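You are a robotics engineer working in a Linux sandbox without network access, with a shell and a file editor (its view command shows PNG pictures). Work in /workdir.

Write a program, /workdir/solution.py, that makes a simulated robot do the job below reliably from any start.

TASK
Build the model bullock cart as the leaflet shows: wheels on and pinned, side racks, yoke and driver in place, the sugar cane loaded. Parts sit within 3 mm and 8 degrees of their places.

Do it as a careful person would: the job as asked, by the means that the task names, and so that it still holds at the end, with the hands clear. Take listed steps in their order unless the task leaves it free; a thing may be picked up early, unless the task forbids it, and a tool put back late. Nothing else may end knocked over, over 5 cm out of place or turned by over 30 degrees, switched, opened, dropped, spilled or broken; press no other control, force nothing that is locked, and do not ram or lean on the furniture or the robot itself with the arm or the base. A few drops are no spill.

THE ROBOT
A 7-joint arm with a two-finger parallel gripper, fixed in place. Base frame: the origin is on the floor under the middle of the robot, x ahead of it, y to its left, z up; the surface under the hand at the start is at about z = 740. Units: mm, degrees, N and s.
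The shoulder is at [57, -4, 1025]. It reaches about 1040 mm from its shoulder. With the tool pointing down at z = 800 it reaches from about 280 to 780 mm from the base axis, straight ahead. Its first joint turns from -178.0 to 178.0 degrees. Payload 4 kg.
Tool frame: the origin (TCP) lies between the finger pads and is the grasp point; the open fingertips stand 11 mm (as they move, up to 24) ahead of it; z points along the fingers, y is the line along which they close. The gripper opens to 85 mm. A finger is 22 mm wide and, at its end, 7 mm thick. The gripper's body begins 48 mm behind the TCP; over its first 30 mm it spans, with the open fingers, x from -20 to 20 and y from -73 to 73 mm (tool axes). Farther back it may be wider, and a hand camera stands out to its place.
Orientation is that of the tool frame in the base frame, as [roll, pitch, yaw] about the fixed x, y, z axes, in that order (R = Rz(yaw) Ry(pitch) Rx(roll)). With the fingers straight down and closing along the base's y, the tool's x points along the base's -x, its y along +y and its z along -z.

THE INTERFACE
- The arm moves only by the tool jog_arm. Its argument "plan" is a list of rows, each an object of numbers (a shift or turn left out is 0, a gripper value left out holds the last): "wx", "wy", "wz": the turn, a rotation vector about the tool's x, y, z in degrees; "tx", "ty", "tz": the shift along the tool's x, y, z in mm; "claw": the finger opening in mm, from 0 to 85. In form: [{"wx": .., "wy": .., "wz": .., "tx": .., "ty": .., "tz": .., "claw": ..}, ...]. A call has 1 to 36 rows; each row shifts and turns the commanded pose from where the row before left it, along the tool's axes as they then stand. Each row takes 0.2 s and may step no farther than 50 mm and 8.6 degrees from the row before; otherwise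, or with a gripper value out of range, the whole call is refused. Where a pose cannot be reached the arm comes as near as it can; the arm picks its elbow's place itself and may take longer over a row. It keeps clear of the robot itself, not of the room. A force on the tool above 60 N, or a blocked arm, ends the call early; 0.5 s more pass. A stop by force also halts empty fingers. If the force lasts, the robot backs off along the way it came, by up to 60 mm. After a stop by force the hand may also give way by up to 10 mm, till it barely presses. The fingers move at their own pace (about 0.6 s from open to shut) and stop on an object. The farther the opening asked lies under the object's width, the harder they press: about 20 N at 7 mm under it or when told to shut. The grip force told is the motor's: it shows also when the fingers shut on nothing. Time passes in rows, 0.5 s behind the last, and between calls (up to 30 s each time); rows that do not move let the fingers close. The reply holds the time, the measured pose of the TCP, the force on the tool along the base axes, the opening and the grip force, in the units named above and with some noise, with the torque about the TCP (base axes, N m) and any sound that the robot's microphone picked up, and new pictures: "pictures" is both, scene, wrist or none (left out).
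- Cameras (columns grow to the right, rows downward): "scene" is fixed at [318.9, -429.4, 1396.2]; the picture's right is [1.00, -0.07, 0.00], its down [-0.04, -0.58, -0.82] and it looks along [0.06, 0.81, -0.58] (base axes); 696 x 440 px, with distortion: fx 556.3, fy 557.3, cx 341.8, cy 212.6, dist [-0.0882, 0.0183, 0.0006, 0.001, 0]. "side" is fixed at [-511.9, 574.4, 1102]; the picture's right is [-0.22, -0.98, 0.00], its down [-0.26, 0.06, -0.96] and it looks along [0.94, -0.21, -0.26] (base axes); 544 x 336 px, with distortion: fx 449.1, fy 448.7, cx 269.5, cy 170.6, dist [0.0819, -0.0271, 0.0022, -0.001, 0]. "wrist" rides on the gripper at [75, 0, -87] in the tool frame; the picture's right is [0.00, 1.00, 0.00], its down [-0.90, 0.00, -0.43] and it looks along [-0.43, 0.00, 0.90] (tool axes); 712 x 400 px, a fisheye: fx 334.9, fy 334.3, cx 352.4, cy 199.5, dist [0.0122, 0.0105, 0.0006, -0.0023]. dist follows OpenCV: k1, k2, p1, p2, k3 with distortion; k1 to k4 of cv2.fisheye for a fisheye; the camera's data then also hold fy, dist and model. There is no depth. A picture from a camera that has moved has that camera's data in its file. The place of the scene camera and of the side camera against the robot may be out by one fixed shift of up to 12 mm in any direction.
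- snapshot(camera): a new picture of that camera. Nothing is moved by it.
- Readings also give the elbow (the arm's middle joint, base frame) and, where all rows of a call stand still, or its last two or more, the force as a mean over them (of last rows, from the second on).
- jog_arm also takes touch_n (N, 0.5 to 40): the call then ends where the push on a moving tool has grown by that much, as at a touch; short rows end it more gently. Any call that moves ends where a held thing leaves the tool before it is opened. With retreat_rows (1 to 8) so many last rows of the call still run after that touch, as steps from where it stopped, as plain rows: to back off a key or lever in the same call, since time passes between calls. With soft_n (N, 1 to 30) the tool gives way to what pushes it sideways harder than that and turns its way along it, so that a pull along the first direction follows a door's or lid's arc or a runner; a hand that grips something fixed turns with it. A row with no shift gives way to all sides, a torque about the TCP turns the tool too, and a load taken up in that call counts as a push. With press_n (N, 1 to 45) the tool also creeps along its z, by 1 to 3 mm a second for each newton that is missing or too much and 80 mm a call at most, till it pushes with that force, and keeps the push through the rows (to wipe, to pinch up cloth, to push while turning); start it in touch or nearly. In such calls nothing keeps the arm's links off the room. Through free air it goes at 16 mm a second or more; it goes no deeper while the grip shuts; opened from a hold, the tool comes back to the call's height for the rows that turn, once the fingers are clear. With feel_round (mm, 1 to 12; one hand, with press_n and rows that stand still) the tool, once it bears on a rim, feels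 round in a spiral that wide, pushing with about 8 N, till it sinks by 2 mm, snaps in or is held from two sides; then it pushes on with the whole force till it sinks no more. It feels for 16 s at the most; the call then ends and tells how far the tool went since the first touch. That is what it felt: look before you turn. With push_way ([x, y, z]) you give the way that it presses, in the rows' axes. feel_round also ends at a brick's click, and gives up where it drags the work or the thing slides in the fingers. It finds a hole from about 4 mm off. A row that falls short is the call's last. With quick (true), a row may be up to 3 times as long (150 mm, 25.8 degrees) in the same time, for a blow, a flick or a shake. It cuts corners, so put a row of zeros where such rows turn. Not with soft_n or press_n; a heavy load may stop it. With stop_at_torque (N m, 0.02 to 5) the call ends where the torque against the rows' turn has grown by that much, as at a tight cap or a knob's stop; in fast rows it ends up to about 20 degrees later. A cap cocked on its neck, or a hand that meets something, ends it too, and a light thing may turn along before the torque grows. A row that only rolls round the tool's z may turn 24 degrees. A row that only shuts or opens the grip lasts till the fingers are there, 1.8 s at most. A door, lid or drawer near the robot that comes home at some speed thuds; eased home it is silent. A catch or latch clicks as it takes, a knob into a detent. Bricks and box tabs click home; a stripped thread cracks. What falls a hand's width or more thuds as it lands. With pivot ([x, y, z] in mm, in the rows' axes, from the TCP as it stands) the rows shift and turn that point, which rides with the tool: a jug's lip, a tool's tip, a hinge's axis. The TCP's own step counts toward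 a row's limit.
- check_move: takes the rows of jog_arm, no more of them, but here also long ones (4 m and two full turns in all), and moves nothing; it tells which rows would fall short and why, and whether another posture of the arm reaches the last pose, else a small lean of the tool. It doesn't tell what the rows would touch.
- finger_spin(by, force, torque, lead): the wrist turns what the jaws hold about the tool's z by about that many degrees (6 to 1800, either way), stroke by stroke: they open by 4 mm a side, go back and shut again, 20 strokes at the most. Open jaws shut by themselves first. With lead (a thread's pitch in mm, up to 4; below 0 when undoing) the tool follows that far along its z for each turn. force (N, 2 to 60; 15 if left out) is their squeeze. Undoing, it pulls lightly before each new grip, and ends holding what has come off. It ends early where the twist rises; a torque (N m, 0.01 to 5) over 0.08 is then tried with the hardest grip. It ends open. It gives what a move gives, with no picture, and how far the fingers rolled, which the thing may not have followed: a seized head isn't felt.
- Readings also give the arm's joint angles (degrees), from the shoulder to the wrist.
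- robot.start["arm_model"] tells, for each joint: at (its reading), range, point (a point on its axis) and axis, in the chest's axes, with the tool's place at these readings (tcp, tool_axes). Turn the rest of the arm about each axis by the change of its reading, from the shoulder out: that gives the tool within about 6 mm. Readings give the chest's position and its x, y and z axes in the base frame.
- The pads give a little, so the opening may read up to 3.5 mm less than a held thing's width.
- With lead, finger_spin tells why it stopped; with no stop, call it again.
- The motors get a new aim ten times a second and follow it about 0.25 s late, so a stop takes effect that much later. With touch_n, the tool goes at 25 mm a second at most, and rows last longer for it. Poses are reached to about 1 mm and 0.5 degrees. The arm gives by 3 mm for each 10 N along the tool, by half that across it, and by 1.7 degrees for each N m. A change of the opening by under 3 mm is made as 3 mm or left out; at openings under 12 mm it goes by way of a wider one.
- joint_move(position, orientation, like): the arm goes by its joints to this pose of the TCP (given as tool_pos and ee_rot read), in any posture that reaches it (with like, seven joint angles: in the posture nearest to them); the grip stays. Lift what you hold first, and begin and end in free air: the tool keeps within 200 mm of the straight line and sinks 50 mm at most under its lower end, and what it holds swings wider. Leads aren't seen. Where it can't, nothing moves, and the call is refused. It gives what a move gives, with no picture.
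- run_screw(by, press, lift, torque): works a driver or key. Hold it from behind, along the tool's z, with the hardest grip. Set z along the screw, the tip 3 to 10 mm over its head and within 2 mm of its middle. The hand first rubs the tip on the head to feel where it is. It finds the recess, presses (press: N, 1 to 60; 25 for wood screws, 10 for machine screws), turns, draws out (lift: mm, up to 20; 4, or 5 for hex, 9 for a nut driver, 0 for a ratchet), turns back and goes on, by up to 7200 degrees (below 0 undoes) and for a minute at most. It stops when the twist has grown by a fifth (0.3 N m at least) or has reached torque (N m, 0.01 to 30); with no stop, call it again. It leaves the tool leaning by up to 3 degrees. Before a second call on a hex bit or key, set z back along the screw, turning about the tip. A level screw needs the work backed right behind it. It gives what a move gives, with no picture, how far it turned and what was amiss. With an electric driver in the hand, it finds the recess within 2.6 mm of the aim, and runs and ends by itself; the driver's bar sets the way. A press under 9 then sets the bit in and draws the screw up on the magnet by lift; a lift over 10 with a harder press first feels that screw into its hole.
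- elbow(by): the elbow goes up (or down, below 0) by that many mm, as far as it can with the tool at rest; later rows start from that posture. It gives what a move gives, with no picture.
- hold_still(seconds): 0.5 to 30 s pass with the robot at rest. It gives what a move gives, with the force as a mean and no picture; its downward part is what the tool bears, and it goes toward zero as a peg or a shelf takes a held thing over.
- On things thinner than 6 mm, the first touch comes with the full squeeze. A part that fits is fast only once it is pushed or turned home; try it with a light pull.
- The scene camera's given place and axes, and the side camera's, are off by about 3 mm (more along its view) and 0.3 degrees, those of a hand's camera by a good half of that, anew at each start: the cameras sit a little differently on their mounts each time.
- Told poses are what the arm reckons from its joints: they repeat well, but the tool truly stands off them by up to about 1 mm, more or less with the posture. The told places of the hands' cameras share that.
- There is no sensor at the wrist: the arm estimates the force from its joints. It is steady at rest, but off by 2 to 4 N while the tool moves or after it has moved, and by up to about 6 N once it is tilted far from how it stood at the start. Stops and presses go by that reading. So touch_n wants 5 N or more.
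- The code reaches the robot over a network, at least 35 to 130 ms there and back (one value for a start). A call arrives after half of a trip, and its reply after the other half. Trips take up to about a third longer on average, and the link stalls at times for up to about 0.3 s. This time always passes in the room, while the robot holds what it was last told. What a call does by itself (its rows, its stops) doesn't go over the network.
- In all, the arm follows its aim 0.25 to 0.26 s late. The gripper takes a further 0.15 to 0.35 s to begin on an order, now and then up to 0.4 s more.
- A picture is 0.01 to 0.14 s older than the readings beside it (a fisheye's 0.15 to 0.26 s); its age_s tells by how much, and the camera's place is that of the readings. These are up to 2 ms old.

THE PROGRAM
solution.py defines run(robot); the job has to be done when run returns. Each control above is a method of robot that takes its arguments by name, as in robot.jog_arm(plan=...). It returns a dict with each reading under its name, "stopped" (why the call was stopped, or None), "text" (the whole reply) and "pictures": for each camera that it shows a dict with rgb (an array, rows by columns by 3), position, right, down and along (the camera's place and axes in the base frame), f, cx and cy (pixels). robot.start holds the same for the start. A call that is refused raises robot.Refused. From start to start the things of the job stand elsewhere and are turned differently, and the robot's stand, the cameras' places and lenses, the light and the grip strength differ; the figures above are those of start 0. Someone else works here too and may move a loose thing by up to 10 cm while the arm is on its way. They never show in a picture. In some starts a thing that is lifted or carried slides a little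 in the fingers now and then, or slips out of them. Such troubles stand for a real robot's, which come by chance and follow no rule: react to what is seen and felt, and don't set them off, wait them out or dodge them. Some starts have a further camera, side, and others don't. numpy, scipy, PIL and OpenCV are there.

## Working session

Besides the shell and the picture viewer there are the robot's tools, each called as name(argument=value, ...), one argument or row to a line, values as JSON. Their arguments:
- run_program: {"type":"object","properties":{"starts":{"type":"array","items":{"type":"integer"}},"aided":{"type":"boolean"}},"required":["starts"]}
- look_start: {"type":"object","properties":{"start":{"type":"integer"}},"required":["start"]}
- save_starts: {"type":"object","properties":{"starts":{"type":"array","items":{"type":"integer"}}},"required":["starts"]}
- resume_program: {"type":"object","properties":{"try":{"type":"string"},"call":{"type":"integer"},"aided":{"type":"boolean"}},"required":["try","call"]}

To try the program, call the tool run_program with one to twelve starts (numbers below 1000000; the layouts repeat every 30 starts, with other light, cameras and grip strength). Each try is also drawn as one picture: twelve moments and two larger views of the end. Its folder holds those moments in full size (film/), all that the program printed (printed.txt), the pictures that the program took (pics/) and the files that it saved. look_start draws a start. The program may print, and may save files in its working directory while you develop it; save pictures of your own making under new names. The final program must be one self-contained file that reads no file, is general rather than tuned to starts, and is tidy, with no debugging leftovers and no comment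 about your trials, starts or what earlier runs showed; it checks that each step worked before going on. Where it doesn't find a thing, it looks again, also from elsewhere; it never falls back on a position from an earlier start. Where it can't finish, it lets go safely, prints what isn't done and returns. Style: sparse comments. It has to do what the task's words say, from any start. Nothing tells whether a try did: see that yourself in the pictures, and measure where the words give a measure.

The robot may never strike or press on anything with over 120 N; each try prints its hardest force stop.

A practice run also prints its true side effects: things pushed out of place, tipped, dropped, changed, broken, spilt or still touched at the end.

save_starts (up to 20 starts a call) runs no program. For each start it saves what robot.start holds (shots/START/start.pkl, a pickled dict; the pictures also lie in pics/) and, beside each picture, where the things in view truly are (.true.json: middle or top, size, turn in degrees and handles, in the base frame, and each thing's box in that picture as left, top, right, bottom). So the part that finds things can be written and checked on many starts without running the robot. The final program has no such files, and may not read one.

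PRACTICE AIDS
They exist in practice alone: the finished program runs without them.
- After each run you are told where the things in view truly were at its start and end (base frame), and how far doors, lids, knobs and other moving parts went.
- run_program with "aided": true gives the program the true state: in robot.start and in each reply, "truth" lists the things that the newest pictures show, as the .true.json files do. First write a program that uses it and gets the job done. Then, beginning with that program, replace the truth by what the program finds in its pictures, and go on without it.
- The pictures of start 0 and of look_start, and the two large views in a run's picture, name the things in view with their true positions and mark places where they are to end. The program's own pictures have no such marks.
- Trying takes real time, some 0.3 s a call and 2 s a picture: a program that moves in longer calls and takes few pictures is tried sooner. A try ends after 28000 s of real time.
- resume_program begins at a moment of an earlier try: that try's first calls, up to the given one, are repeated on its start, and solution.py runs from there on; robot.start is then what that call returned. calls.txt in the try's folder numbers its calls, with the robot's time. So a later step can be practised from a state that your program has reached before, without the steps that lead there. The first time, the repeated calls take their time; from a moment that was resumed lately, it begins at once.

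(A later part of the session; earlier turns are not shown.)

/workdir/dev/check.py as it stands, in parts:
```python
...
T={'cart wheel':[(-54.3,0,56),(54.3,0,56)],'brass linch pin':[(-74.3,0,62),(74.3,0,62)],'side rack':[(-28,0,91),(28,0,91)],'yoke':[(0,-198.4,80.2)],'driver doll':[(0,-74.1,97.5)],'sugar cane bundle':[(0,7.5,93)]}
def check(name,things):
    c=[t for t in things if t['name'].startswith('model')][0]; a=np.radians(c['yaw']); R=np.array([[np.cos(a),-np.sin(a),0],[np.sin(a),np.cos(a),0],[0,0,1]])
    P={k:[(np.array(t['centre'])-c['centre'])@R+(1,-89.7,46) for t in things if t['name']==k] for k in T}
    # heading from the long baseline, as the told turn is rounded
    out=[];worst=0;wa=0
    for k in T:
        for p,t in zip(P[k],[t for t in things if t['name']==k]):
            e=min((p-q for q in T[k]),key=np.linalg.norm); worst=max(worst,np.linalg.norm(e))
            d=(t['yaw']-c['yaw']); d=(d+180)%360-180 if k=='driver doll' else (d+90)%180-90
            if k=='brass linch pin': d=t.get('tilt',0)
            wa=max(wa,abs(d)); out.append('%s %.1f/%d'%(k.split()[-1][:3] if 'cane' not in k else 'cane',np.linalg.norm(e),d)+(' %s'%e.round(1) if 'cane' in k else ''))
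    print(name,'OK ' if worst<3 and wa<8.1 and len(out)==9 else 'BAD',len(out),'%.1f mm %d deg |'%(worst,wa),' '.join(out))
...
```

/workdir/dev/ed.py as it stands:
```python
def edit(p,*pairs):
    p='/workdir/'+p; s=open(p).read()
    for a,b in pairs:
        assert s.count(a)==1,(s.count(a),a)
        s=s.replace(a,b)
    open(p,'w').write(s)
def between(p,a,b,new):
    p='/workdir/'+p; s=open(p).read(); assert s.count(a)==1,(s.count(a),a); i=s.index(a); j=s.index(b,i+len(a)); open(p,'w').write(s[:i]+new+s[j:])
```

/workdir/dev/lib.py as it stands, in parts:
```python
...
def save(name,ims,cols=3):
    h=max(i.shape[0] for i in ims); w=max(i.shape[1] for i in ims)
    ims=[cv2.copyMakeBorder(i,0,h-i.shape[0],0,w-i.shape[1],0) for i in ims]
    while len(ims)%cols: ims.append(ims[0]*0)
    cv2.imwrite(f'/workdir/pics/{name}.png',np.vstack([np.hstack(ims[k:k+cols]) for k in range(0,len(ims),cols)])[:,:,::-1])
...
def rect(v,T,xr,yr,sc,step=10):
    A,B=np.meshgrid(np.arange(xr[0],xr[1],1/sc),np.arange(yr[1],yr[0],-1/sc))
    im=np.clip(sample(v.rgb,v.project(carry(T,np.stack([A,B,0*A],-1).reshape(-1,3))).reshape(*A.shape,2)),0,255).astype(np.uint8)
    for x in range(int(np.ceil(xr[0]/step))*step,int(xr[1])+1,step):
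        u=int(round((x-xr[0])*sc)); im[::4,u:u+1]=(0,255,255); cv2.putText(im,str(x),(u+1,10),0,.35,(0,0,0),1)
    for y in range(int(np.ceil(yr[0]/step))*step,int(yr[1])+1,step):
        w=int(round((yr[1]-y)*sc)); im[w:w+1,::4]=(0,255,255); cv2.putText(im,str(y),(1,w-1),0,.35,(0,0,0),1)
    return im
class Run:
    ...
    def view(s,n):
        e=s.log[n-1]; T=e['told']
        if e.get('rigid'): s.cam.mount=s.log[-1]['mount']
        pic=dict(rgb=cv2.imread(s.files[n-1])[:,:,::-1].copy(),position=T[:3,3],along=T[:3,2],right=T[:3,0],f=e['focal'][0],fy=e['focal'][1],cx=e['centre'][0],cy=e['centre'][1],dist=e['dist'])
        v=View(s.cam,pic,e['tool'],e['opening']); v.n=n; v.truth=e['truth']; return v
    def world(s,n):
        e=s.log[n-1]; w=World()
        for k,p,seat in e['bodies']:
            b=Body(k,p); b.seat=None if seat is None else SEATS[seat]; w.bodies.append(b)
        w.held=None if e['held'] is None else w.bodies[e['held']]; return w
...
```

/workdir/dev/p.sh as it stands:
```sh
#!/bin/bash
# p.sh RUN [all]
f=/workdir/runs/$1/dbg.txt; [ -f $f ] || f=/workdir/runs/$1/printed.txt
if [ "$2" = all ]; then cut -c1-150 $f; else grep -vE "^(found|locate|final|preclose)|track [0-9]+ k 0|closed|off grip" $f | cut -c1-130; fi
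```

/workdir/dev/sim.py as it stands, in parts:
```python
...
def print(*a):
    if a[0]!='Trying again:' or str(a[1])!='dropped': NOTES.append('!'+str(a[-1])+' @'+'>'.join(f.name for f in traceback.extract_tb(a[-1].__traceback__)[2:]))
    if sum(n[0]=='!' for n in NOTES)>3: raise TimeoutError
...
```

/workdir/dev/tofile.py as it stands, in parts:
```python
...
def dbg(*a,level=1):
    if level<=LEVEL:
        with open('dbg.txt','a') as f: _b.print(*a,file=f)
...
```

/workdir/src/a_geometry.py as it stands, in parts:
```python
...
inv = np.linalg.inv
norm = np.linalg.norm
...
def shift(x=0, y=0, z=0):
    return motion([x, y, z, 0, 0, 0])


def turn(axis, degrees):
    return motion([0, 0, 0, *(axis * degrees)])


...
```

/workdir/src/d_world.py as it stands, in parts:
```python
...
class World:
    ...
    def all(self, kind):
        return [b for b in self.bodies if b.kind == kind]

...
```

```bash
cd /workdir && export OMP_NUM_THREADS=1 OPENBLAS_NUM_THREADS=1; python - <<'EOF'
exec(open('dev/ed.py').read())
edit('dev/check.py',("    # heading from the long baseline, as the told turn is rounded\n","""    F=[(p,min(T[k],key=lambda q:np.linalg.norm(p-q))) for k in ('side rack','yoke','driver doll','brass linch pin') for p in P[k]]
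    F=[(p,np.array(q)) for p,q in F if np.linalg.norm(p-q)<5]+[(np.array([1,-89.7,46]),np.array([0.3,-89.7,46]))]
    A=np.vstack([[[1,0,-p[1]],[0,1,p[0]]] for p,q in F]+[[[0,0,120]]]); x=np.linalg.lstsq(A,np.r_[np.concatenate([(q-p)[:2] for p,q in F]),0],rcond=None)[0]
    P={k:[p+(x[0]-x[2]*p[1],x[1]+x[2]*p[0],0) for p in v] for k,v in P.items()}
"""))
EOF
python dev/check.py 009_start27 010_start3 012_start21 015 016 | grep -v "BAD 9 [0-9][0-9][0-9]"; for r in 015_start0 015_start140 015_start127 016_start121 016_start124 016_start126 016_start129 016_start131 016_start132 016_start133 016_start134 016_start135 016_start138; do echo "$r $(dev/p.sh $r all | sed -n '/PUT cane/,$p' | grep -E 'seated\? cane|peck' | sed 's/seated? cane//' | tr '\n' ' ')"; done
```

```text
009_start27 OK  9 1.7 mm 7 deg | whe 1.7/0 whe 1.1/0 pin 1.3/6 pin 0.9/7 rac 0.4/0 rac 0.4/0 yok 1.1/0 dol 0.8/2 cane 0.4/0 [0.3 0.3 0. ]
010_start3 BAD 9 3.3 mm 7 deg | whe 1.1/0 whe 2.0/0 pin 0.5/7 pin 2.1/6 rac 0.5/0 rac 0.6/0 yok 0.9/0 dol 1.1/0 cane 3.3/0 [ 1.  -3.1  0. ]
012_start21 OK  9 1.7 mm 6 deg | whe 1.7/0 whe 1.3/0 pin 0.6/5 pin 0.9/6 rac 0.3/0 rac 0.2/0 yok 0.4/0 dol 1.0/1 cane 1.1/1 [0.4 1.  0. ]
015_start0 OK  9 1.7 mm 7 deg | whe 1.7/0 whe 1.1/0 pin 0.7/7 pin 0.2/4 rac 0.5/0 rac 0.7/0 yok 0.7/0 dol 0.9/0 cane 0.7/0 [0.4 0.6 0. ]
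015_start127 OK  9 1.8 mm 6 deg | whe 1.1/0 whe 1.8/0 pin 0.6/6 pin 0.3/5 rac 0.7/0 rac 0.5/0 yok 0.4/0 dol 1.1/0 cane 0.8/1 [-0.5  0.7  0. ]
015_start140 OK  9 1.5 mm 7 deg | whe 1.5/0 whe 1.3/0 pin 1.1/7 pin 0.6/7 rac 0.6/0 rac 0.1/0 yok 0.5/0 dol 0.7/2 cane 0.3/0 [-0.3  0.1  0. ]
016_start121 OK  9 2.3 mm 7 deg | whe 1.1/0 whe 1.6/0 pin 0.6/7 pin 0.9/7 rac 0.4/0 rac 0.5/0 yok 0.4/0 dol 0.7/-1 cane 2.3/-1 [-0.4 -2.3  0. ]
016_start124 OK  9 1.4 mm 4 deg | whe 1.4/0 whe 1.3/0 pin 1.2/4 pin 1.1/3 rac 0.6/-1 rac 0.1/0 yok 0.3/0 dol 0.5/0 cane 1.1/0 [1.  0.5 0. ]
016_start126 OK  9 1.3 mm 7 deg | whe 1.3/0 whe 1.3/0 pin 0.5/7 pin 1.2/7 rac 1.1/0 rac 0.6/0 yok 0.8/0 dol 0.8/0 cane 0.8/0 [-0.4  0.7  0. ]
016_start129 OK  9 2.3 mm 7 deg | whe 1.5/0 whe 1.1/0 pin 0.5/7 pin 1.3/7 rac 0.6/0 rac 0.6/0 yok 0.4/-1 dol 0.9/1 cane 2.3/0 [1.  2.1 0. ]
016_start131 OK  9 1.5 mm 7 deg | whe 1.5/0 whe 1.0/0 pin 0.3/7 pin 0.4/4 rac 0.6/1 rac 0.5/1 yok 0.6/0 dol 0.8/0 cane 0.8/1 [0.3 0.8 0. ]
016_start132 OK  9 1.6 mm 7 deg | whe 1.3/-1 whe 1.6/0 pin 0.3/7 pin 0.4/6 rac 0.7/0 rac 0.6/0 yok 0.6/-1 dol 1.0/-3 cane 1.6/-1 [-0.5  1.5  0. ]
016_start133 OK  9 1.5 mm 7 deg | whe 1.0/0 whe 1.2/0 pin 0.7/7 pin 1.0/7 rac 0.2/-1 rac 0.9/0 yok 1.0/0 dol 0.7/1 cane 1.5/-1 [-1.2  0.9  0. ]
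016_start134 OK  9 1.6 mm 7 deg | whe 1.1/0 whe 1.0/0 pin 1.3/7 pin 1.2/3 rac 0.7/-1 rac 0.2/0 yok 0.6/0 dol 0.6/-1 cane 1.6/-1 [-0.3  1.6  0. ]
016_start135 OK  9 2.0 mm 7 deg | whe 2.0/0 whe 1.0/0 pin 0.6/7 pin 0.9/7 rac 0.6/0 rac 1.4/0 yok 0.4/1 dol 0.7/1 cane 1.1/0 [0.2 1.1 0. ]
016_start138 OK  9 1.7 mm 7 deg | whe 1.7/1 whe 1.2/0 pin 0.8/7 pin 0.6/7 rac 0.5/1 rac 0.6/0 yok 0.6/0 dol 0.5/0 cane 1.6/1 [0.  1.6 0. ]
015_start0   peck [0. 0.] left 1.0 [0.1 0.2] True    [-0.   1.5  0.4] 0.4    [-0.1 -0.   0.3] 0.3 
015_start140   peck [0. 0.] left 2.3 [-0.2  0.1] False    [-0.5  0.8  0. ] 2.3    [-0.4  1.7  0.4] 0.9 
015_start127   peck [0. 0.] left 1.1 [0.8 0.2] False    [-0.1  1.2 -5.1] 15.7    [ 2.5  0.5 -4.5] 11.7   peck [0. 0.] left 2.2 [-1.1  0.1] False    [-0.6  1.3  0.8] 2.6    [-0.5  1.2  0.6] 2.2 
016_start121   peck [0. 0.] left 1.8 [-0.2 -1. ] True    [-0.2 -1.8  1. ] 1.2    [-0.3 -1.4  0.2] 0.9 
016_start124   peck [0. 0.] left 0.6 [-0.5  0.6] False    [ 0.4  0.5 -0.1] 2.0    [0.1 2.3 0.2] 1.6 
016_start126   peck [0. 0.] left 1.4 [-0.7 -1.1] True    [0.  0.2 0.4] 1.2    [0.  1.2 0. ] 1.5 
016_start129   peck [0. 0.] left 0.2 [0.5 0.4] False    [0.4 2.1 0.2] 0.6    [0.2 1.1 0.4] 0.6 
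016_start131   peck [0. 0.] left 1.3 [ 0.6 -0.1] False    [ 0.5  1.2 -0.3] 0.7    [0.2 1.3 0.9] 0.7 
016_start132   peck [0. 0.] left 0.9 [0.7 0.4] False    [-0.5  2.2  0.5] 0.9    [0.  3.9 0.6] 1.8    [-0.4  0.8  0.5] 1.6 
016_start133   peck [0. 0.] left 1.4 [-0.7 -1.1] True    [-1.1 -1.4 -0.3] 1.1    [-0.9  1.3 -0.7] 1.2 
016_start134   peck [0. 0.] left 1.7 [1.5 0.8] True    [-0.1  2.5  0.5] 1.3    [-0.6  1.1  1.8] 1.4    [-0.1  1.4 -0.1] 0.8 
016_start135   peck [0. 0.] left 1.5 [ 0.5 -0. ] False    [-0.   1.9  1. ] 0.4    [-0.2  1.7  0.6] 0.3 
016_start138   peck [0. 0.] left 0.7 [0.3 0.6] False    [-0.5 -0.1  0.2] 0.8    [-0.6  2.7 -0.3] 0.8    [-0.3 -0.2  1.6] 0.6 
```

```bash
cd /workdir && export OMP_NUM_THREADS=1 OPENBLAS_NUM_THREADS=1; cat > dev/t39.py <<'EOF'
exec(open('/workdir/dev/lib.py').read())
import re
ims=[]
for name in sys.argv[1:]:
    r=Run(name); f=r.dir+'/dbg.txt'; f=f if glob.glob(f) else r.dir+'/printed.txt'
    n=int(re.findall(r'preclose cane \d+,(\d+),',open(f).read())[0]); v=r.view(n); w=r.world(n+1); b=w.all('cane')[0]
    t=[t for t in v.truth if 'cane' in t['name']][0]; T=shift(*t['centre'])@turn(Z,t['yaw'])
    print(name,n,t['size'],t['yaw'],(inv(T)@b.pose)[:3,3],(inv(T)@v.pose)[:3,3])
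    ims.append(rect(v,shift(*b.at)@turn(Z,t['yaw'])@shift(z=9.35),(-22,22),(-72,72),5,200))
save('m',ims,len(ims))
EOF
python dev/t39.py 010_start3 016_start121 016_start129 016_start134 016_start138 015_start0 015_start140
```

```text
010_start3 137 [34.0, 128.0, 30.0] -40.0 [ 0.2  1.1 -1.1] [-10.8 -44.9 197.8]
016_start121 107 [34.0, 128.0, 30.0] -46.0 [ 0.2 -0.  -0.9] [   6.  -137.4  181.1]
016_start129 93 [34.0, 128.0, 30.0] -45.0 [ 0.7 -3.4 -1.7] [  0.2 132.  181.7]
016_start134 110 [34.0, 128.0, 30.0] -43.0 [ 1.   2.7 -2. ] [  29.9 -149.6  167.5]
016_start138 89 [34.0, 128.0, 30.0] -50.0 [-0.2 -2.4 -2.3] [ -8.2 137.5 155.6]
015_start0 91 [34.0, 128.0, 30.0] -38.0 [-0.5 -0.9  0.3] [ 13.6 123.7 186.7]
015_start140 104 [34.0, 128.0, 30.0] -50.0 [ 1.1  1.3 -0.3] [  27.8 -150.2  174.6]
```

View /workdir/pics/m.png

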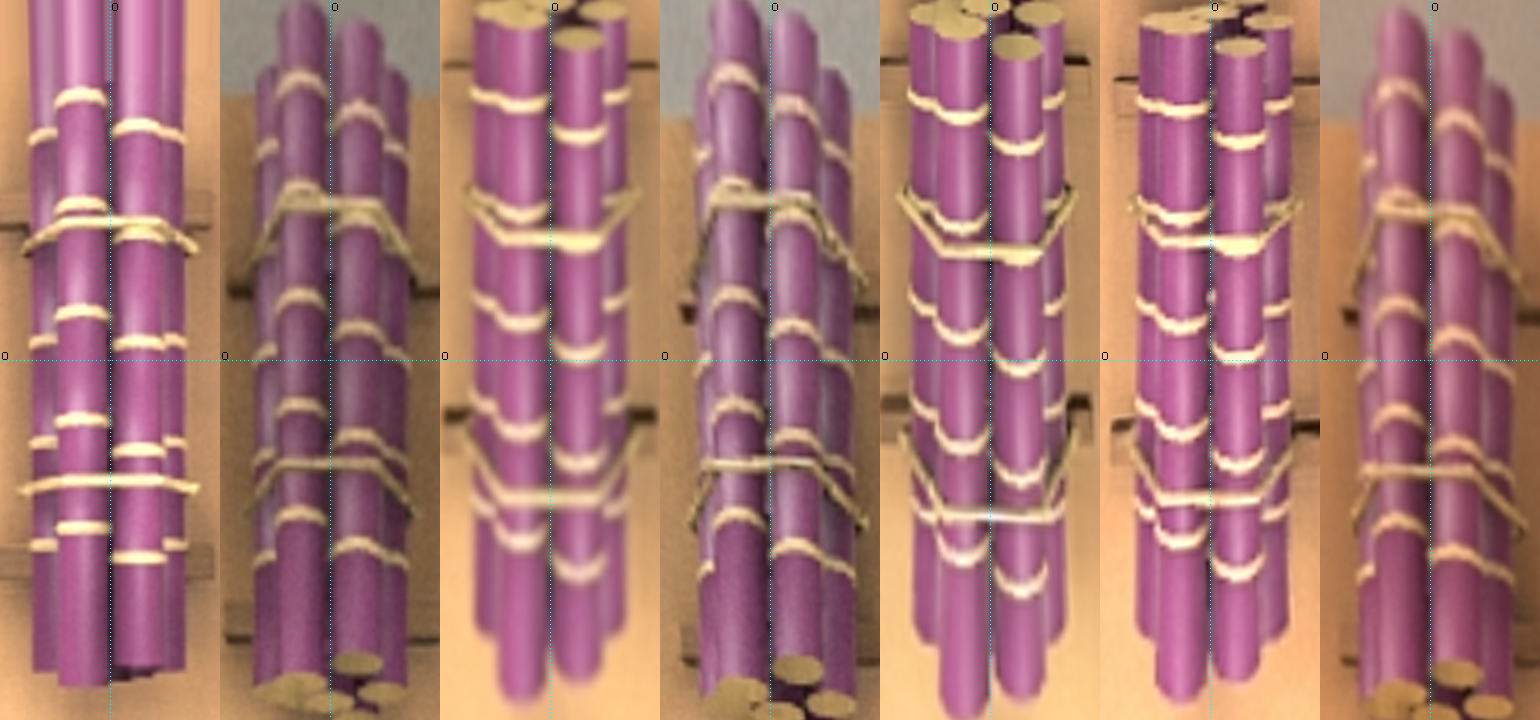

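```bash
cd /workdir; ls; wc -l src/*; ls runs | tail -20; ls dev
```

```text
build.py
dev
pics
runs
shots
solution.py
src
start0
tab.py
  189 src/a_geometry.py
  271 src/b_models.py
  337 src/c_vision.py
  193 src/d_world.py
  272 src/e_plan.py
  600 src/f_task.py
 1862 total
014_start77
014_start84
014_start85
014_start86
015_start0
015_start124
015_start127
015_start140
016_start121
016_start124
016_start126
016_start128
016_start129
016_start131
016_start132
016_start133
016_start134
016_start135
016_start137
016_start138
base0.py
base1.py
cal10.pkl
cal2.pkl
cal21.pkl
cal28.pkl
cal4.pkl
cal6.pkl
check.py
collect.py
colours.pkl
crop.py
ed.py
fits.pkl
hooks.py
lib.py
m1.py
m2.py
m3.py
m4.py
m5.py
m6.py
m7.py
mkworld.py
mont.py
p.sh
reg.sh
show.py
sim.py
t1.py
t10.py
t11.py
t12.py
t13.py
t14.py
t15.py
t16.py
t17.py
t18.py
t19.py
t2.py
t20.py
t21.py
t22.py
t23.py
t24.py
t25.py
t26.py
t27.py
t3.py
t30.py
t31.py
t32.py
t33.py
t34.py
t35.py
t36.py
t37.py
t38.py
t39.py
t4.py
t5.py
t6.py
t7.py
t8.py
t9.py
tab2.py
tofile.py
vis0.py
world10.pkl
world12.pkl
world2.pkl
world21.pkl
world28.pkl
world4.pkl
world6.pkl
worlds
x0.npy
x1.npy
x_survey.py
```

```bash
cd /workdir; cat src/a_geometry.py src/b_models.py
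```

```text
"""Builds the model bullock cart: wheels, linch pins, side racks, yoke, driver, sugar cane.

Everything is found by fitting solid models to the wrist camera's pictures.
Poses are 4x4 matrices in the base frame; lengths are in mm, angles in degrees.
"""
from collections import namedtuple
from contextlib import suppress
from functools import cached_property, lru_cache
from itertools import product

import cv2
import numpy as np
from scipy.ndimage import gaussian_filter1d, median_filter
from scipy.spatial import ConvexHull
from scipy.spatial.transform import Rotation

TABLE = 740.0
X, Y, Z = np.eye(3)
inv = np.linalg.inv
norm = np.linalg.norm
rng = np.random.default_rng(0)


class Trouble(Exception):
    pass


# ---------------------------------------------------------------- geometry

def unit(v):
    return v / (norm(v, axis=-1, keepdims=True) + 1e-12)


def motion(step):
    """Pose (or poses) from a shift and a rotation vector."""
    step = np.asarray(step, float)
    T = np.zeros(step.shape[:-1] + (4, 4))
    T[..., :3, :3] = Rotation.from_rotvec(step[..., 3:], degrees=True).as_matrix()
    T[..., :3, 3] = step[..., :3]
    T[..., 3, 3] = 1
    return T


def shift(x=0, y=0, z=0):
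    return motion([x, y, z, 0, 0, 0])


def turn(axis, degrees):
    return motion([0, 0, 0, *(axis * degrees)])


def rotvec(T):
    return Rotation.from_matrix(T[..., :3, :3]).as_rotvec(degrees=True)


def carry(T, points):
    return points @ np.swapaxes(T[..., :3, :3], -1, -2) + T[..., None, :3, 3]


def nudge(T, step):
    """Shifts a pose and turns it about its own origin, along the base axes."""
    step = motion(step)
    result = step @ T
    result[..., :3, 3] = T[..., :3, 3] + step[..., :3, 3]
    return result


def moved(T, by):
    return shift(*by) @ T


def swing(a, b):
    """The shortest turn from one direction to another, as a step."""
    return np.r_[0, 0, 0, unit(np.cross(a, b)) * angle(a, b)]


def turned(A, B):
    return norm(rotvec(inv(A) @ B), axis=-1)


def alike(A, B, distance, degrees):
    return norm((A - B)[:3, 3]) < distance and turned(A, B) < degrees


def frame(origin, z, x):
    z = unit(z)
    x = unit(x - z * (x @ z))
    T = shift(*origin)
    T[:3, :3] = np.column_stack([x, np.cross(z, x), z])
    return T


def angle(a, b):
    return np.degrees(np.arccos(np.clip((unit(a) * unit(b)).sum(-1), -1, 1)))


def bearing(v):
    return np.degrees(np.arctan2(v[1], v[0]))


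def wrap(degrees):
    return (degrees + 180) % 360 - 180


class Solid:
    """A convex piece of one colour."""

    def __init__(self, colour, corners):
        self.colour = COLOUR[colour]
        self.corners = np.array(corners, float)
        self.hull = ConvexHull(self.corners)
        self.planes = np.unique(self.hull.equations.round(5) + 0.0, axis=0)
        self.middle = (self.corners.min(0) + self.corners.max(0)) / 2
        self.radius = norm(self.corners - self.middle, axis=1).max()

    def distance(self, points):
        return (points @ self.planes[:, :3].T + self.planes[:, 3]).max(1)

    def pierce(self, origin, rays):
        slope = rays @ self.planes[:, :3].T
        reach = -(self.planes[:, :3] @ origin + self.planes[:, 3]) / np.where(slope == 0, 1e-12, slope)
        enter = np.where(slope < 0, reach, 0).max(1)
        leave = np.where(slope >= 0, reach, np.inf).min(1)
        return np.where(enter < leave, enter, np.inf)

    def surface(self, spacing):
        """Rows of point, normal, colour."""
        a, b, c = self.corners[self.hull.simplices].transpose(1, 0, 2)
        area = norm(np.cross(b - a, c - a), axis=1) / 2
        count = int(area.sum() / spacing ** 2) + 1
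        k = np.searchsorted(area.cumsum(), (np.arange(count) + 0.5) / count * area.sum())
        u, v = np.sqrt(rng.random((count, 1))), rng.random((count, 1))
        points = a[k] + u * (b[k] - a[k]) + u * v * (c[k] - b[k])
        return np.column_stack([points, self.hull.equations[k, :3], np.full(count, self.colour)])

    def edges(self, spacing):
        """Rows of point, direction, the normals on both sides, length, colour."""
        rows, normals = [], self.hull.equations[:, :3]
        for face, (corners, others) in enumerate(zip(self.hull.simplices, self.hull.neighbors)):
            for k, other in enumerate(others):
                if other > face and normals[face] @ normals[other] < 0.99999:
                    a, b = self.corners[np.delete(corners, k)]
                    count = max(1, round(norm(b - a) / spacing))
                    rest = [*unit(b - a), *normals[face], *normals[other], norm(b - a) / count, self.colour]
                    rows += [[*(a + (b - a) * (i + 0.5) / count), *rest] for i in range(count)]
        return np.array(rows)


def span(size):
    return (-size, size) if np.isscalar(size) else size


def box(colour, xs, ys, zs):
    return Solid(colour, [(x, y, z) for x in span(xs) for y in span(ys) for z in span(zs)])


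def lathe(colour, axis, at, profile):
    """Turned piece; the profile lists (place along the axis, radius)."""
    count = 4 * int(np.ceil(2 * np.sqrt(max(r for _, r in profile))))
    t = np.arange(count)[:, None] * 2 * np.pi / count
    ring = np.cos(t) * np.roll(axis, 1) + np.sin(t) * np.roll(axis, 2)
    return Solid(colour, np.vstack([np.add(at, axis * h) + ring * r for h, r in profile]))


def rod(colour, axis, at, ends, radius):
    return lathe(colour, axis, at, [(h, radius) for h in span(ends)])


def ball(colour, axis, at, length, radius):
    t = np.radians(np.arange(-75, 76, 25))
    return lathe(colour, axis, at, list(zip(length * np.sin(t), radius * np.cos(t))))


def cast(placed, origin, rays):
    """Depth and colour of what the rays meet first, given (solids, pose) pairs."""
    depth = np.full(len(rays), np.inf)
    colour = np.full(len(rays), COLOUR["table"])
    for solids, pose in placed:
        start, local = (origin - pose[:3, 3]) @ pose[:3, :3], rays @ pose[:3, :3]
        for solid in solids:
            to = solid.middle - start
            k = np.nonzero(local @ to > np.sqrt(to @ to - solid.radius ** 2)
                           if norm(to) > solid.radius else np.ones(len(rays), bool))[0]
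            hit = solid.pierce(start, local[k])
            nearer = hit < depth[k]
            depth[k[nearer]], colour[k[nearer]] = hit[nearer], solid.colour
    return depth, colour


# ---------------------------------------------------------------- models

# Ranges of hue, saturation and brightness (relative to the table's); overexposed pixels count as the brightest.
ALL_HUES, GLARE = (-180, 180), (1.95, 9)
PALETTE = {
    "any": [(ALL_HUES, (0, 1), (0, 9))],
    "table": [(ALL_HUES, (0, .16), (.6, 1.15))],
    "white": [(ALL_HUES, (0, .2), (1.05, 9))],
    "dark": [(ALL_HUES, (0, 1), (0, .7))],
    "hole": [(ALL_HUES, (0, 1), (0, .9))],
    "red": [((-12, 12), (.4, 1), (.25, 9))],
    "skin": [((15, 36), (.3, .8), (.4, 9)), ((15, 50), (.2, .8), GLARE)],
    "wood": [((24, 35), (.33, .48), (.4, 9)), ((24, 54), (.2, .48), GLARE)],
    "plain wood": [((24, 35), (.33, .48), (.4, 1.7))],
    "orange": [((18, 56), (.28, 1), (.7, 9)), ((18, 66), (.14, 1), GLARE)],
    "brass": [((30, 80), (.52, 1), (.2, 9)), ((39, 70), (.22, 1), (.8, 9))],
    "yellow": [((40, 68), (.2, 1), (.5, 9)), ((40, 68), (.1, 1), GLARE)],
    "green": [((105, 165), (.22, 1), (.2, 9))],
    "blue": [((-150, -120), (.35, 1), (.25, 9))],
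    "purple": [((-65, -18), (.22, 1), (.2, 9))],
}
COLOUR = {name: k for k, name in enumerate(PALETTE)}
SIDES = (-1, 1)
AMPLE = 20.0
ORIGIN = (0, 0, 0)
UPRIGHT = np.eye(4)
OUTLOOKS = unit(np.array([p for p in np.ndindex(5, 5, 5) if 0 in p or 4 in p]) - 2.0)


class Bulk:
    def __init__(self, solids):
        self.solids = solids
        self.corners = np.vstack([s.corners for s in solids])
        self.size = norm(np.ptp(self.corners, axis=0))
        self.low, self.high = self.corners.min(0) - AMPLE, self.corners.max(0) + AMPLE

    def gap(self, points):
        points = points[((points > self.low) & (points < self.high)).all(1)]
        gap = AMPLE
        for solid in self.solids if len(points) else ():
            near = points[norm(points - solid.middle, axis=1) < solid.radius + gap]
            gap = min(gap, solid.distance(near).min(initial=AMPLE))
        return gap


class Shape(Bulk):
    def __init__(self, solids, spacing, key, rests=None):
        super().__init__(solids)
        self.key, self.rests = COLOUR[key], rests
        self.edges = np.vstack([s.edges(spacing / 2) for s in solids if s.colour != COLOUR["any"]])
        skin = self.outside(np.vstack([s.surface(spacing / 2) for s in solids]))
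        skin = skin[rng.permutation(len(skin))]
        self.cloud = np.vstack([skin[:len(skin) // 4, :3], self.outside(self.corners)])
        telling = skin[:, 6] != COLOUR["any"]
        self.dots = skin[telling if rests else telling & (skin[:, 5] > 0.3)][:1200]

    @cached_property
    def exposed(self):
        """For each outlook, which dots the thing itself leaves in sight."""
        sights = [(eye, self.dots[:, :3] - eye) for eye in OUTLOOKS * 300]
        return np.array([cast([(self.solids, UPRIGHT)], eye, unit(to))[0] > norm(to, axis=1) - 4 for eye, to in sights])

    def outside(self, rows):
        return rows[np.all([s.distance(rows[:, :3]) > -0.02 for s in self.solids], axis=0)]


def cart_shape():
    """Origin on the table under the axle's middle; the bullocks stand towards -y."""
    solids = [box("green", 87.9, (-245.2, 64.9), (9.9, 11.4)), box("any", 87.9, (-245.2, 64.9), (0, 9.9)),
              box("yellow", 37, (-90, 60.1), (64.2, 78)),
              box("red", 41, 9.5, (12, 64.3)), box("red", 5.9, (-210.4, -90), (64.4, 73.7)),
              box("red", 3.6, (-201.9, -195), (73.5, 91.3)), rod("hole", Z, (0, -74.1, 77.9), 0.15, 5.6),
              lathe("dark", X, (0, 0, 56), [(-84.7, 4), (-82.7, 5.85), (82.7, 5.85), (84.7, 4)])]
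    for s in SIDES:
        solids += [rod("hole", Z, (28 * s, 40 * t, 77.9), 0.15, 3.6) for t in SIDES]
        solids += [box("any", (37 * s - 19, 37 * s + 19), (-190, -98), (12, 80)),
                   box("any", (37 * s - 16, 37 * s + 16), (-240, -208), (45, 92)),
                   box("any", (37 * s - 12, 37 * s + 12), (-208, -190), (45, 72))]
    return Shape(solids, 5, "green")


def leaflet_shape():
    """Origin at the middle of its foot; it leans back towards +y and is known by the green in its pictures."""
    lower_edges = [[(-194, 184), (-173, 171), (-126, 194)], [(-114, 182), (-95, 171), (-66, 186)],
                   [(-35, 182), (-16, 171), (15, 186)], [(134, 172), (166, 153), (195, 166)],
                   [(-110, 45), (-92, 32), (-46, 54)], [(-31, 56), (2, 35), (74, 69)],
                   [(88, 38), (196, 38)], [(88, 88), (168, 88)]]
    lean = turn(X, -27)
    solids = [Solid("green", carry(lean, np.array([(x, y, z + up) for x, z in ends for y in (-0.5, 0) for up in (0, 10)])))
              for line in lower_edges for ends in zip(line, line[1:])]
    solids += [Solid("any", carry(lean, box("any", 212, (0, 4), (0, 299)).corners)), box("any", 150, (10, 140), (0, 12))]
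    return Shape(solids, 8, "green")


def wheel_shape():
    solids = [rod("dark", Z, ORIGIN, 6, 42)]
    for s in SIDES:
        solids += [rod("red", Z, (0, 0, 6 * s), 0.1, 40.8), rod("any", Z, (0, 0, 6 * s), 0.2, 33),
                   lathe("red", Z, ORIGIN, [(0, 13.7), (12 * s, 10.5)]), rod("hole", Z, (0, 0, 12 * s), 0.1, 6.6)]
    return Shape(solids, 3, "red", [UPRIGHT, turn(Y, 90)])


def pin_shape():
    solids = [lathe("brass", Z, ORIGIN, [(0, 5.9), (12, 5.9), (14, 4.4)]), rod("brass", Z, ORIGIN, (-13.7, 0), 2.2)]
    return Shape(solids, 1.5, "brass", [UPRIGHT, turn(Y, 90), turn(Y, 180)])


def rack_shape():
    solids = [box("blue", 4, 51.7, (-12.8, -5.6)), box("blue", 4, 51.7, (12.5, 23.1)), box("any", 2.3, 48, (-6, 13))]
    solids += [rod("any", Z, (0, 40 * s, 0), (-23, -13), 3) for s in SIDES]
    return Shape(solids, 2.5, "blue", [UPRIGHT, UPRIGHT, turn(Y, 90), turn(Y, 180)])


def yoke_shape():
    solids = [box("orange", 12.9, 9, 6.5)]
    for s in SIDES:
        solids += [rod("orange", X, ORIGIN, (13 * s, 50.4 * s), 6.6), rod("green", X, (47.9 * s, 0, 0), 2, 6.6),
                   lathe("orange", X, ORIGIN, [(51.5 * s, 4), (56 * s, 6.6), (60 * s, 4.5)]),
                   box("hole", 4.5, 4.5, (6.4 * s, 6.6 * s))]
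    return Shape(solids, 2.5, "orange", [UPRIGHT, turn(X, 90)])


def doll_shape():
    """It faces its -y."""
    at = (0, 0, -29.5)
    solids = [rod("white", Z, at, (0, 10), 5), lathe("white", Z, at, [(10, 10), (11.5, 11.5), (35, 11.5), (40, 5)]),
              rod("yellow", Z, at, (26.5, 28.5), 11.7), ball("skin", Z, (0, 0, 18.5), 9, 9),
              lathe("red", Z, at, [(52, 9.4), (57.5, 8.7), (58.7, 4)])]
    return Shape(solids, 2, "red", [UPRIGHT, turn(Y, 90)])


def cane_shape():
    sticks = [(0, 0)] + [(10.8 * np.cos(t), 10.8 * np.sin(t)) for t in np.arange(6) * np.pi / 3]
    return Shape([rod("purple", Y, (x, 0, z), 62.8, 5.2) for x, z in sticks], 3.5, "purple", [UPRIGHT])


SHAPES = {"cart": cart_shape(), "board": Shape([box("wood", 120, 140, (0, 20))], 7, "wood"),
          "leaflet": leaflet_shape(), "wheel": wheel_shape(), "pin": pin_shape(), "rack": rack_shape(),
          "yoke": yoke_shape(), "driver": doll_shape(), "cane": cane_shape()}


def fingertip(opening):
    """How far the fingertips stand ahead of the TCP."""
    return np.sqrt(57.5 ** 2 - (opening / 2 - 5.7) ** 2) - 33


def slabs(colour, half_width, outline):
    return [Solid(colour, [(x, s * y, z) for x in span(half_width) for y, z in outline]) for s in SIDES]


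@lru_cache(maxsize=None)
def fingers(opening):
    """The fingers as the camera sees them, in the tool frame; the pads come first."""
    def disc(y, z):
        return [(y + 6.5 * np.cos(a), z + 6.5 * np.sin(a)) for a in np.arange(8) * np.pi / 4]

    h, t = opening / 2, fingertip(opening)
    crank = 0.58 - np.arcsin((h - 5.7) / 57.5)
    elbow = disc(30.6 + 31.7 * np.cos(crank), -85 + 31.7 * np.sin(crank))
    return (slabs("dark", (-10.6, 9.1), [(h + y, t - z) for y in (0, 3.05) for z in (0, 35.3)])
            + slabs("hole", (-10.6, 9.1), [(h + y, t - z) for y in (3.05, 8.35) for z in (0, 35.3)])
            + slabs("any", 9, [(h + 8, t - 7), (h + 13, t - 7), (h + 15, t - 14), (h + 15, t - 44), (h + 3, t - 44)])
            + slabs("any", 9, disc(h + 7, t - 46) + disc(h + 24.5, t - 53))
            + slabs("any", 15, disc(h + 7, t - 46) + disc(12.7, -79))
            + slabs("any", 15, disc(h + 24.5, t - 53) + elbow + disc(30.6, -85)) + [box("any", 38, 40, (-140, -63))])


@lru_cache(maxsize=None)
def hand(opening):
    """All of the gripper and the wrist that could touch something."""
    h, t = opening / 2, fingertip(opening)
    return Bulk(slabs("any", 11, [(h + y, t - z) for y in (0, 8) for z in (0, 41)]) + fingers(opening)[4:]
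                + [rod("any", Z, ORIGIN, (-360, -135), 48), box("any", (-57, -30), 25, (-116, -76)),
                   box("any", (38, 101), 25, (-116, -78)), box("any", (35, 82), 49, (-201, -134))])


class Body:
    def __init__(self, kind, pose, shape=None):
        self.kind, self.pose, self.shape = kind, pose, shape or SHAPES[kind]
        self.seat, self.doubted, self.tried = None, False, []

    @property
    def at(self):
        return self.pose[:3, 3]


def grips_at(tip, approach, closing, width, cost):
    """Tool poses in the part's frame, with the camera on either side, that put the fingertips at `tip`."""
    approach = unit(np.array(approach, float))
    origin = np.subtract(tip, approach * fingertip(width))
    return [Grip(frame(origin, approach, s * np.cross(closing, approach)), width, cost) for s in SIDES]


def slant(down, aside, degrees):
    return np.cos(np.radians(degrees)) * down + np.sin(np.radians(degrees)) * aside


def corner_grips(corner, degrees, width, cost, side=1):
    """Slanted grips on a round part, with one corner of the pads at (x, z)."""
    tip = np.array([corner[0], 0, corner[1]]) + 11 * side * slant(X, -Z, degrees)
    return grips_at(tip, slant(-Z, -X, degrees), Y, width, cost)


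def all_grips():
    grips = {"wheel": grips_at((28, 0, 0), -X, Z, 12, 0),
             "pin": grips_at((4, 0, 2), -Z, Y, 12, 0) + grips_at((0, 0, 3), -Z, Y, 12, 6),
             "driver": grips_at((0, 0, -8), -Z, Y, 23, 0), "rack": [], "yoke": [], "cane": [], "cart": []}
    for degrees in (20, 32, 45, 58):
        tip = 3.8 * Z + 11 * slant(-X, Z, degrees)
        grips["wheel"] += grips_at(tip, slant(-Z, -X, degrees), Y, 23, 40)
    for degrees, z in ((32, 6), (45, 6.5), (58, 9.5), (75, 15), (90, 18), (120, 18), (135, 14)):
        grips["pin"] += corner_grips((-4.6, z), degrees, 12, 40)
    for degrees, z in ((120, 4), (135, 6.5)):
        grips["pin"] += corner_grips((-4.6, z), degrees, 12, 50, -1)
    for degrees, z in ((25, -6), (45, -2), (58, 1), (75, 3), (90, 5), (120, -11), (135, -7)):
        for depth, cost in ((10, 30), (4.5, 70)):
            grips["driver"] += corner_grips((-depth, z), degrees, 23, cost, 1 if degrees <= 90 else -1)
    for degrees in (0, 20, 45):
        for z in (2, 8):
            grips["rack"] += grips_at((0, 0, z + degrees / 10), slant(-Z, Y, degrees), X, 8, degrees / 2 + z)
        grips["cart"] += grips_at((0, -72, 67 + degrees / 6), slant(-Z, Y, degrees), X, 74, degrees / 2)
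        grips["yoke"] += grips_at((0, 0, -4.3 + degrees / 6), slant(-Z, X, degrees), Y, 18, degrees / 2)
    for degrees, y in ((-16, 67), (-8, 62), (0, 59), (20, 59), (45, 59)):
        grips["cane"] += grips_at((0, y, -9 + abs(degrees) / 8), slant(-Z, -Y, degrees), X, 33, abs(degrees) / 2 + y - 59)
    for degrees in (-45, 0, 45):
        grips["rack"] += grips_at((11 * abs(np.sin(np.radians(degrees))) - 2.8, 0, 5), slant(-X, Y, degrees), Z, 36, 40)
    for degrees in (0, 30, 60, 90, 120, 150):
        approach = slant(-Z, Y, degrees)
        grips["yoke"] += grips_at(28 * X + 2.5 * approach, approach, np.cross(approach, X), 13, 50)
    grips["cane"] += grips_at((0, 0, -9), -Z, X, 33, 5)
    grips["pin"] += grips_at((-4.6, 0, 0), -X, Z, 28, 80)
    grips["driver"] += grips_at((-4.5, 0, 0), -X, Z, 59, 80)
    return grips


Grip = namedtuple("Grip", "pose width cost")
GRIPS = all_grips()

# The turns under which a part looks the same.
SPINS = [turn(Z, a) for a in range(0, 360, 15)]
HALVES = [UPRIGHT, turn(Z, 180)]
TURNS = {"wheel": [flip @ spin for flip in (UPRIGHT, turn(X, 180)) for spin in SPINS], "pin": SPINS, "driver": SPINS,
         "rack": HALVES, "yoke": [flip @ half for flip in (UPRIGHT, turn(X, 180)) for half in HALVES],
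         "cane": [turn(Y, a) @ half for a in range(0, 360, 60) for half in HALVES], "cart": [UPRIGHT]}
ROUND = ("wheel", "pin", "driver")
# How a part can be set down for a new grip.
LAYS = {"wheel": [turn(Y, 90), UPRIGHT], "pin": [UPRIGHT, turn(Y, 90)], "driver": [UPRIGHT, turn(Y, 90)],
        "rack": [turn(X, 90), turn(Y, 90)], "yoke": [UPRIGHT, turn(X, 90)], "cane": [UPRIGHT]}


class Seat:
    """A part's place. It goes in along `way` with up to `push` N, engages `entry` mm before it is home,
    and may be let go any of the `drops` short of that."""

    def __init__(self, kind, pose, way, entry, push=6, drops=(0,)):
        self.kind, self.pose, self.way, self.entry, self.push, self.drops = kind, pose, way, entry, push, drops
        self.sideways = way[2] > -0.5

    def on(self, base):
        return Seat(self.kind, base @ self.pose, base[:3, :3] @ self.way, self.entry, self.push, self.drops)


SEATS = ([Seat("wheel", shift(54.3 * s, 0, 56) @ turn(Y, -90), -s * X, 42.4, 10) for s in SIDES]
         + [Seat("pin", shift(74.3 * s, 0, 62), -Z, 14, 7, (0, 4, 7)) for s in SIDES]
         + [Seat("rack", shift(28 * s, 0, 91), -Z, 10, 11) for s in SIDES]
         + [Seat("yoke", shift(0, -198.4, 80.2), -Z, 18, 12), Seat("driver", shift(0, -74.1, 97.5), -Z, 10, 10, (0, 4)),
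            Seat("cane", shift(0, 7, 93), -Z, 36)])
# What stands on the table, in the order in which it is best told from the rest.
STOCK = ("cart", "board", "board", "leaflet", "cane", "rack", "rack", "wheel", "wheel", "yoke", "driver", "pin", "pin")
```

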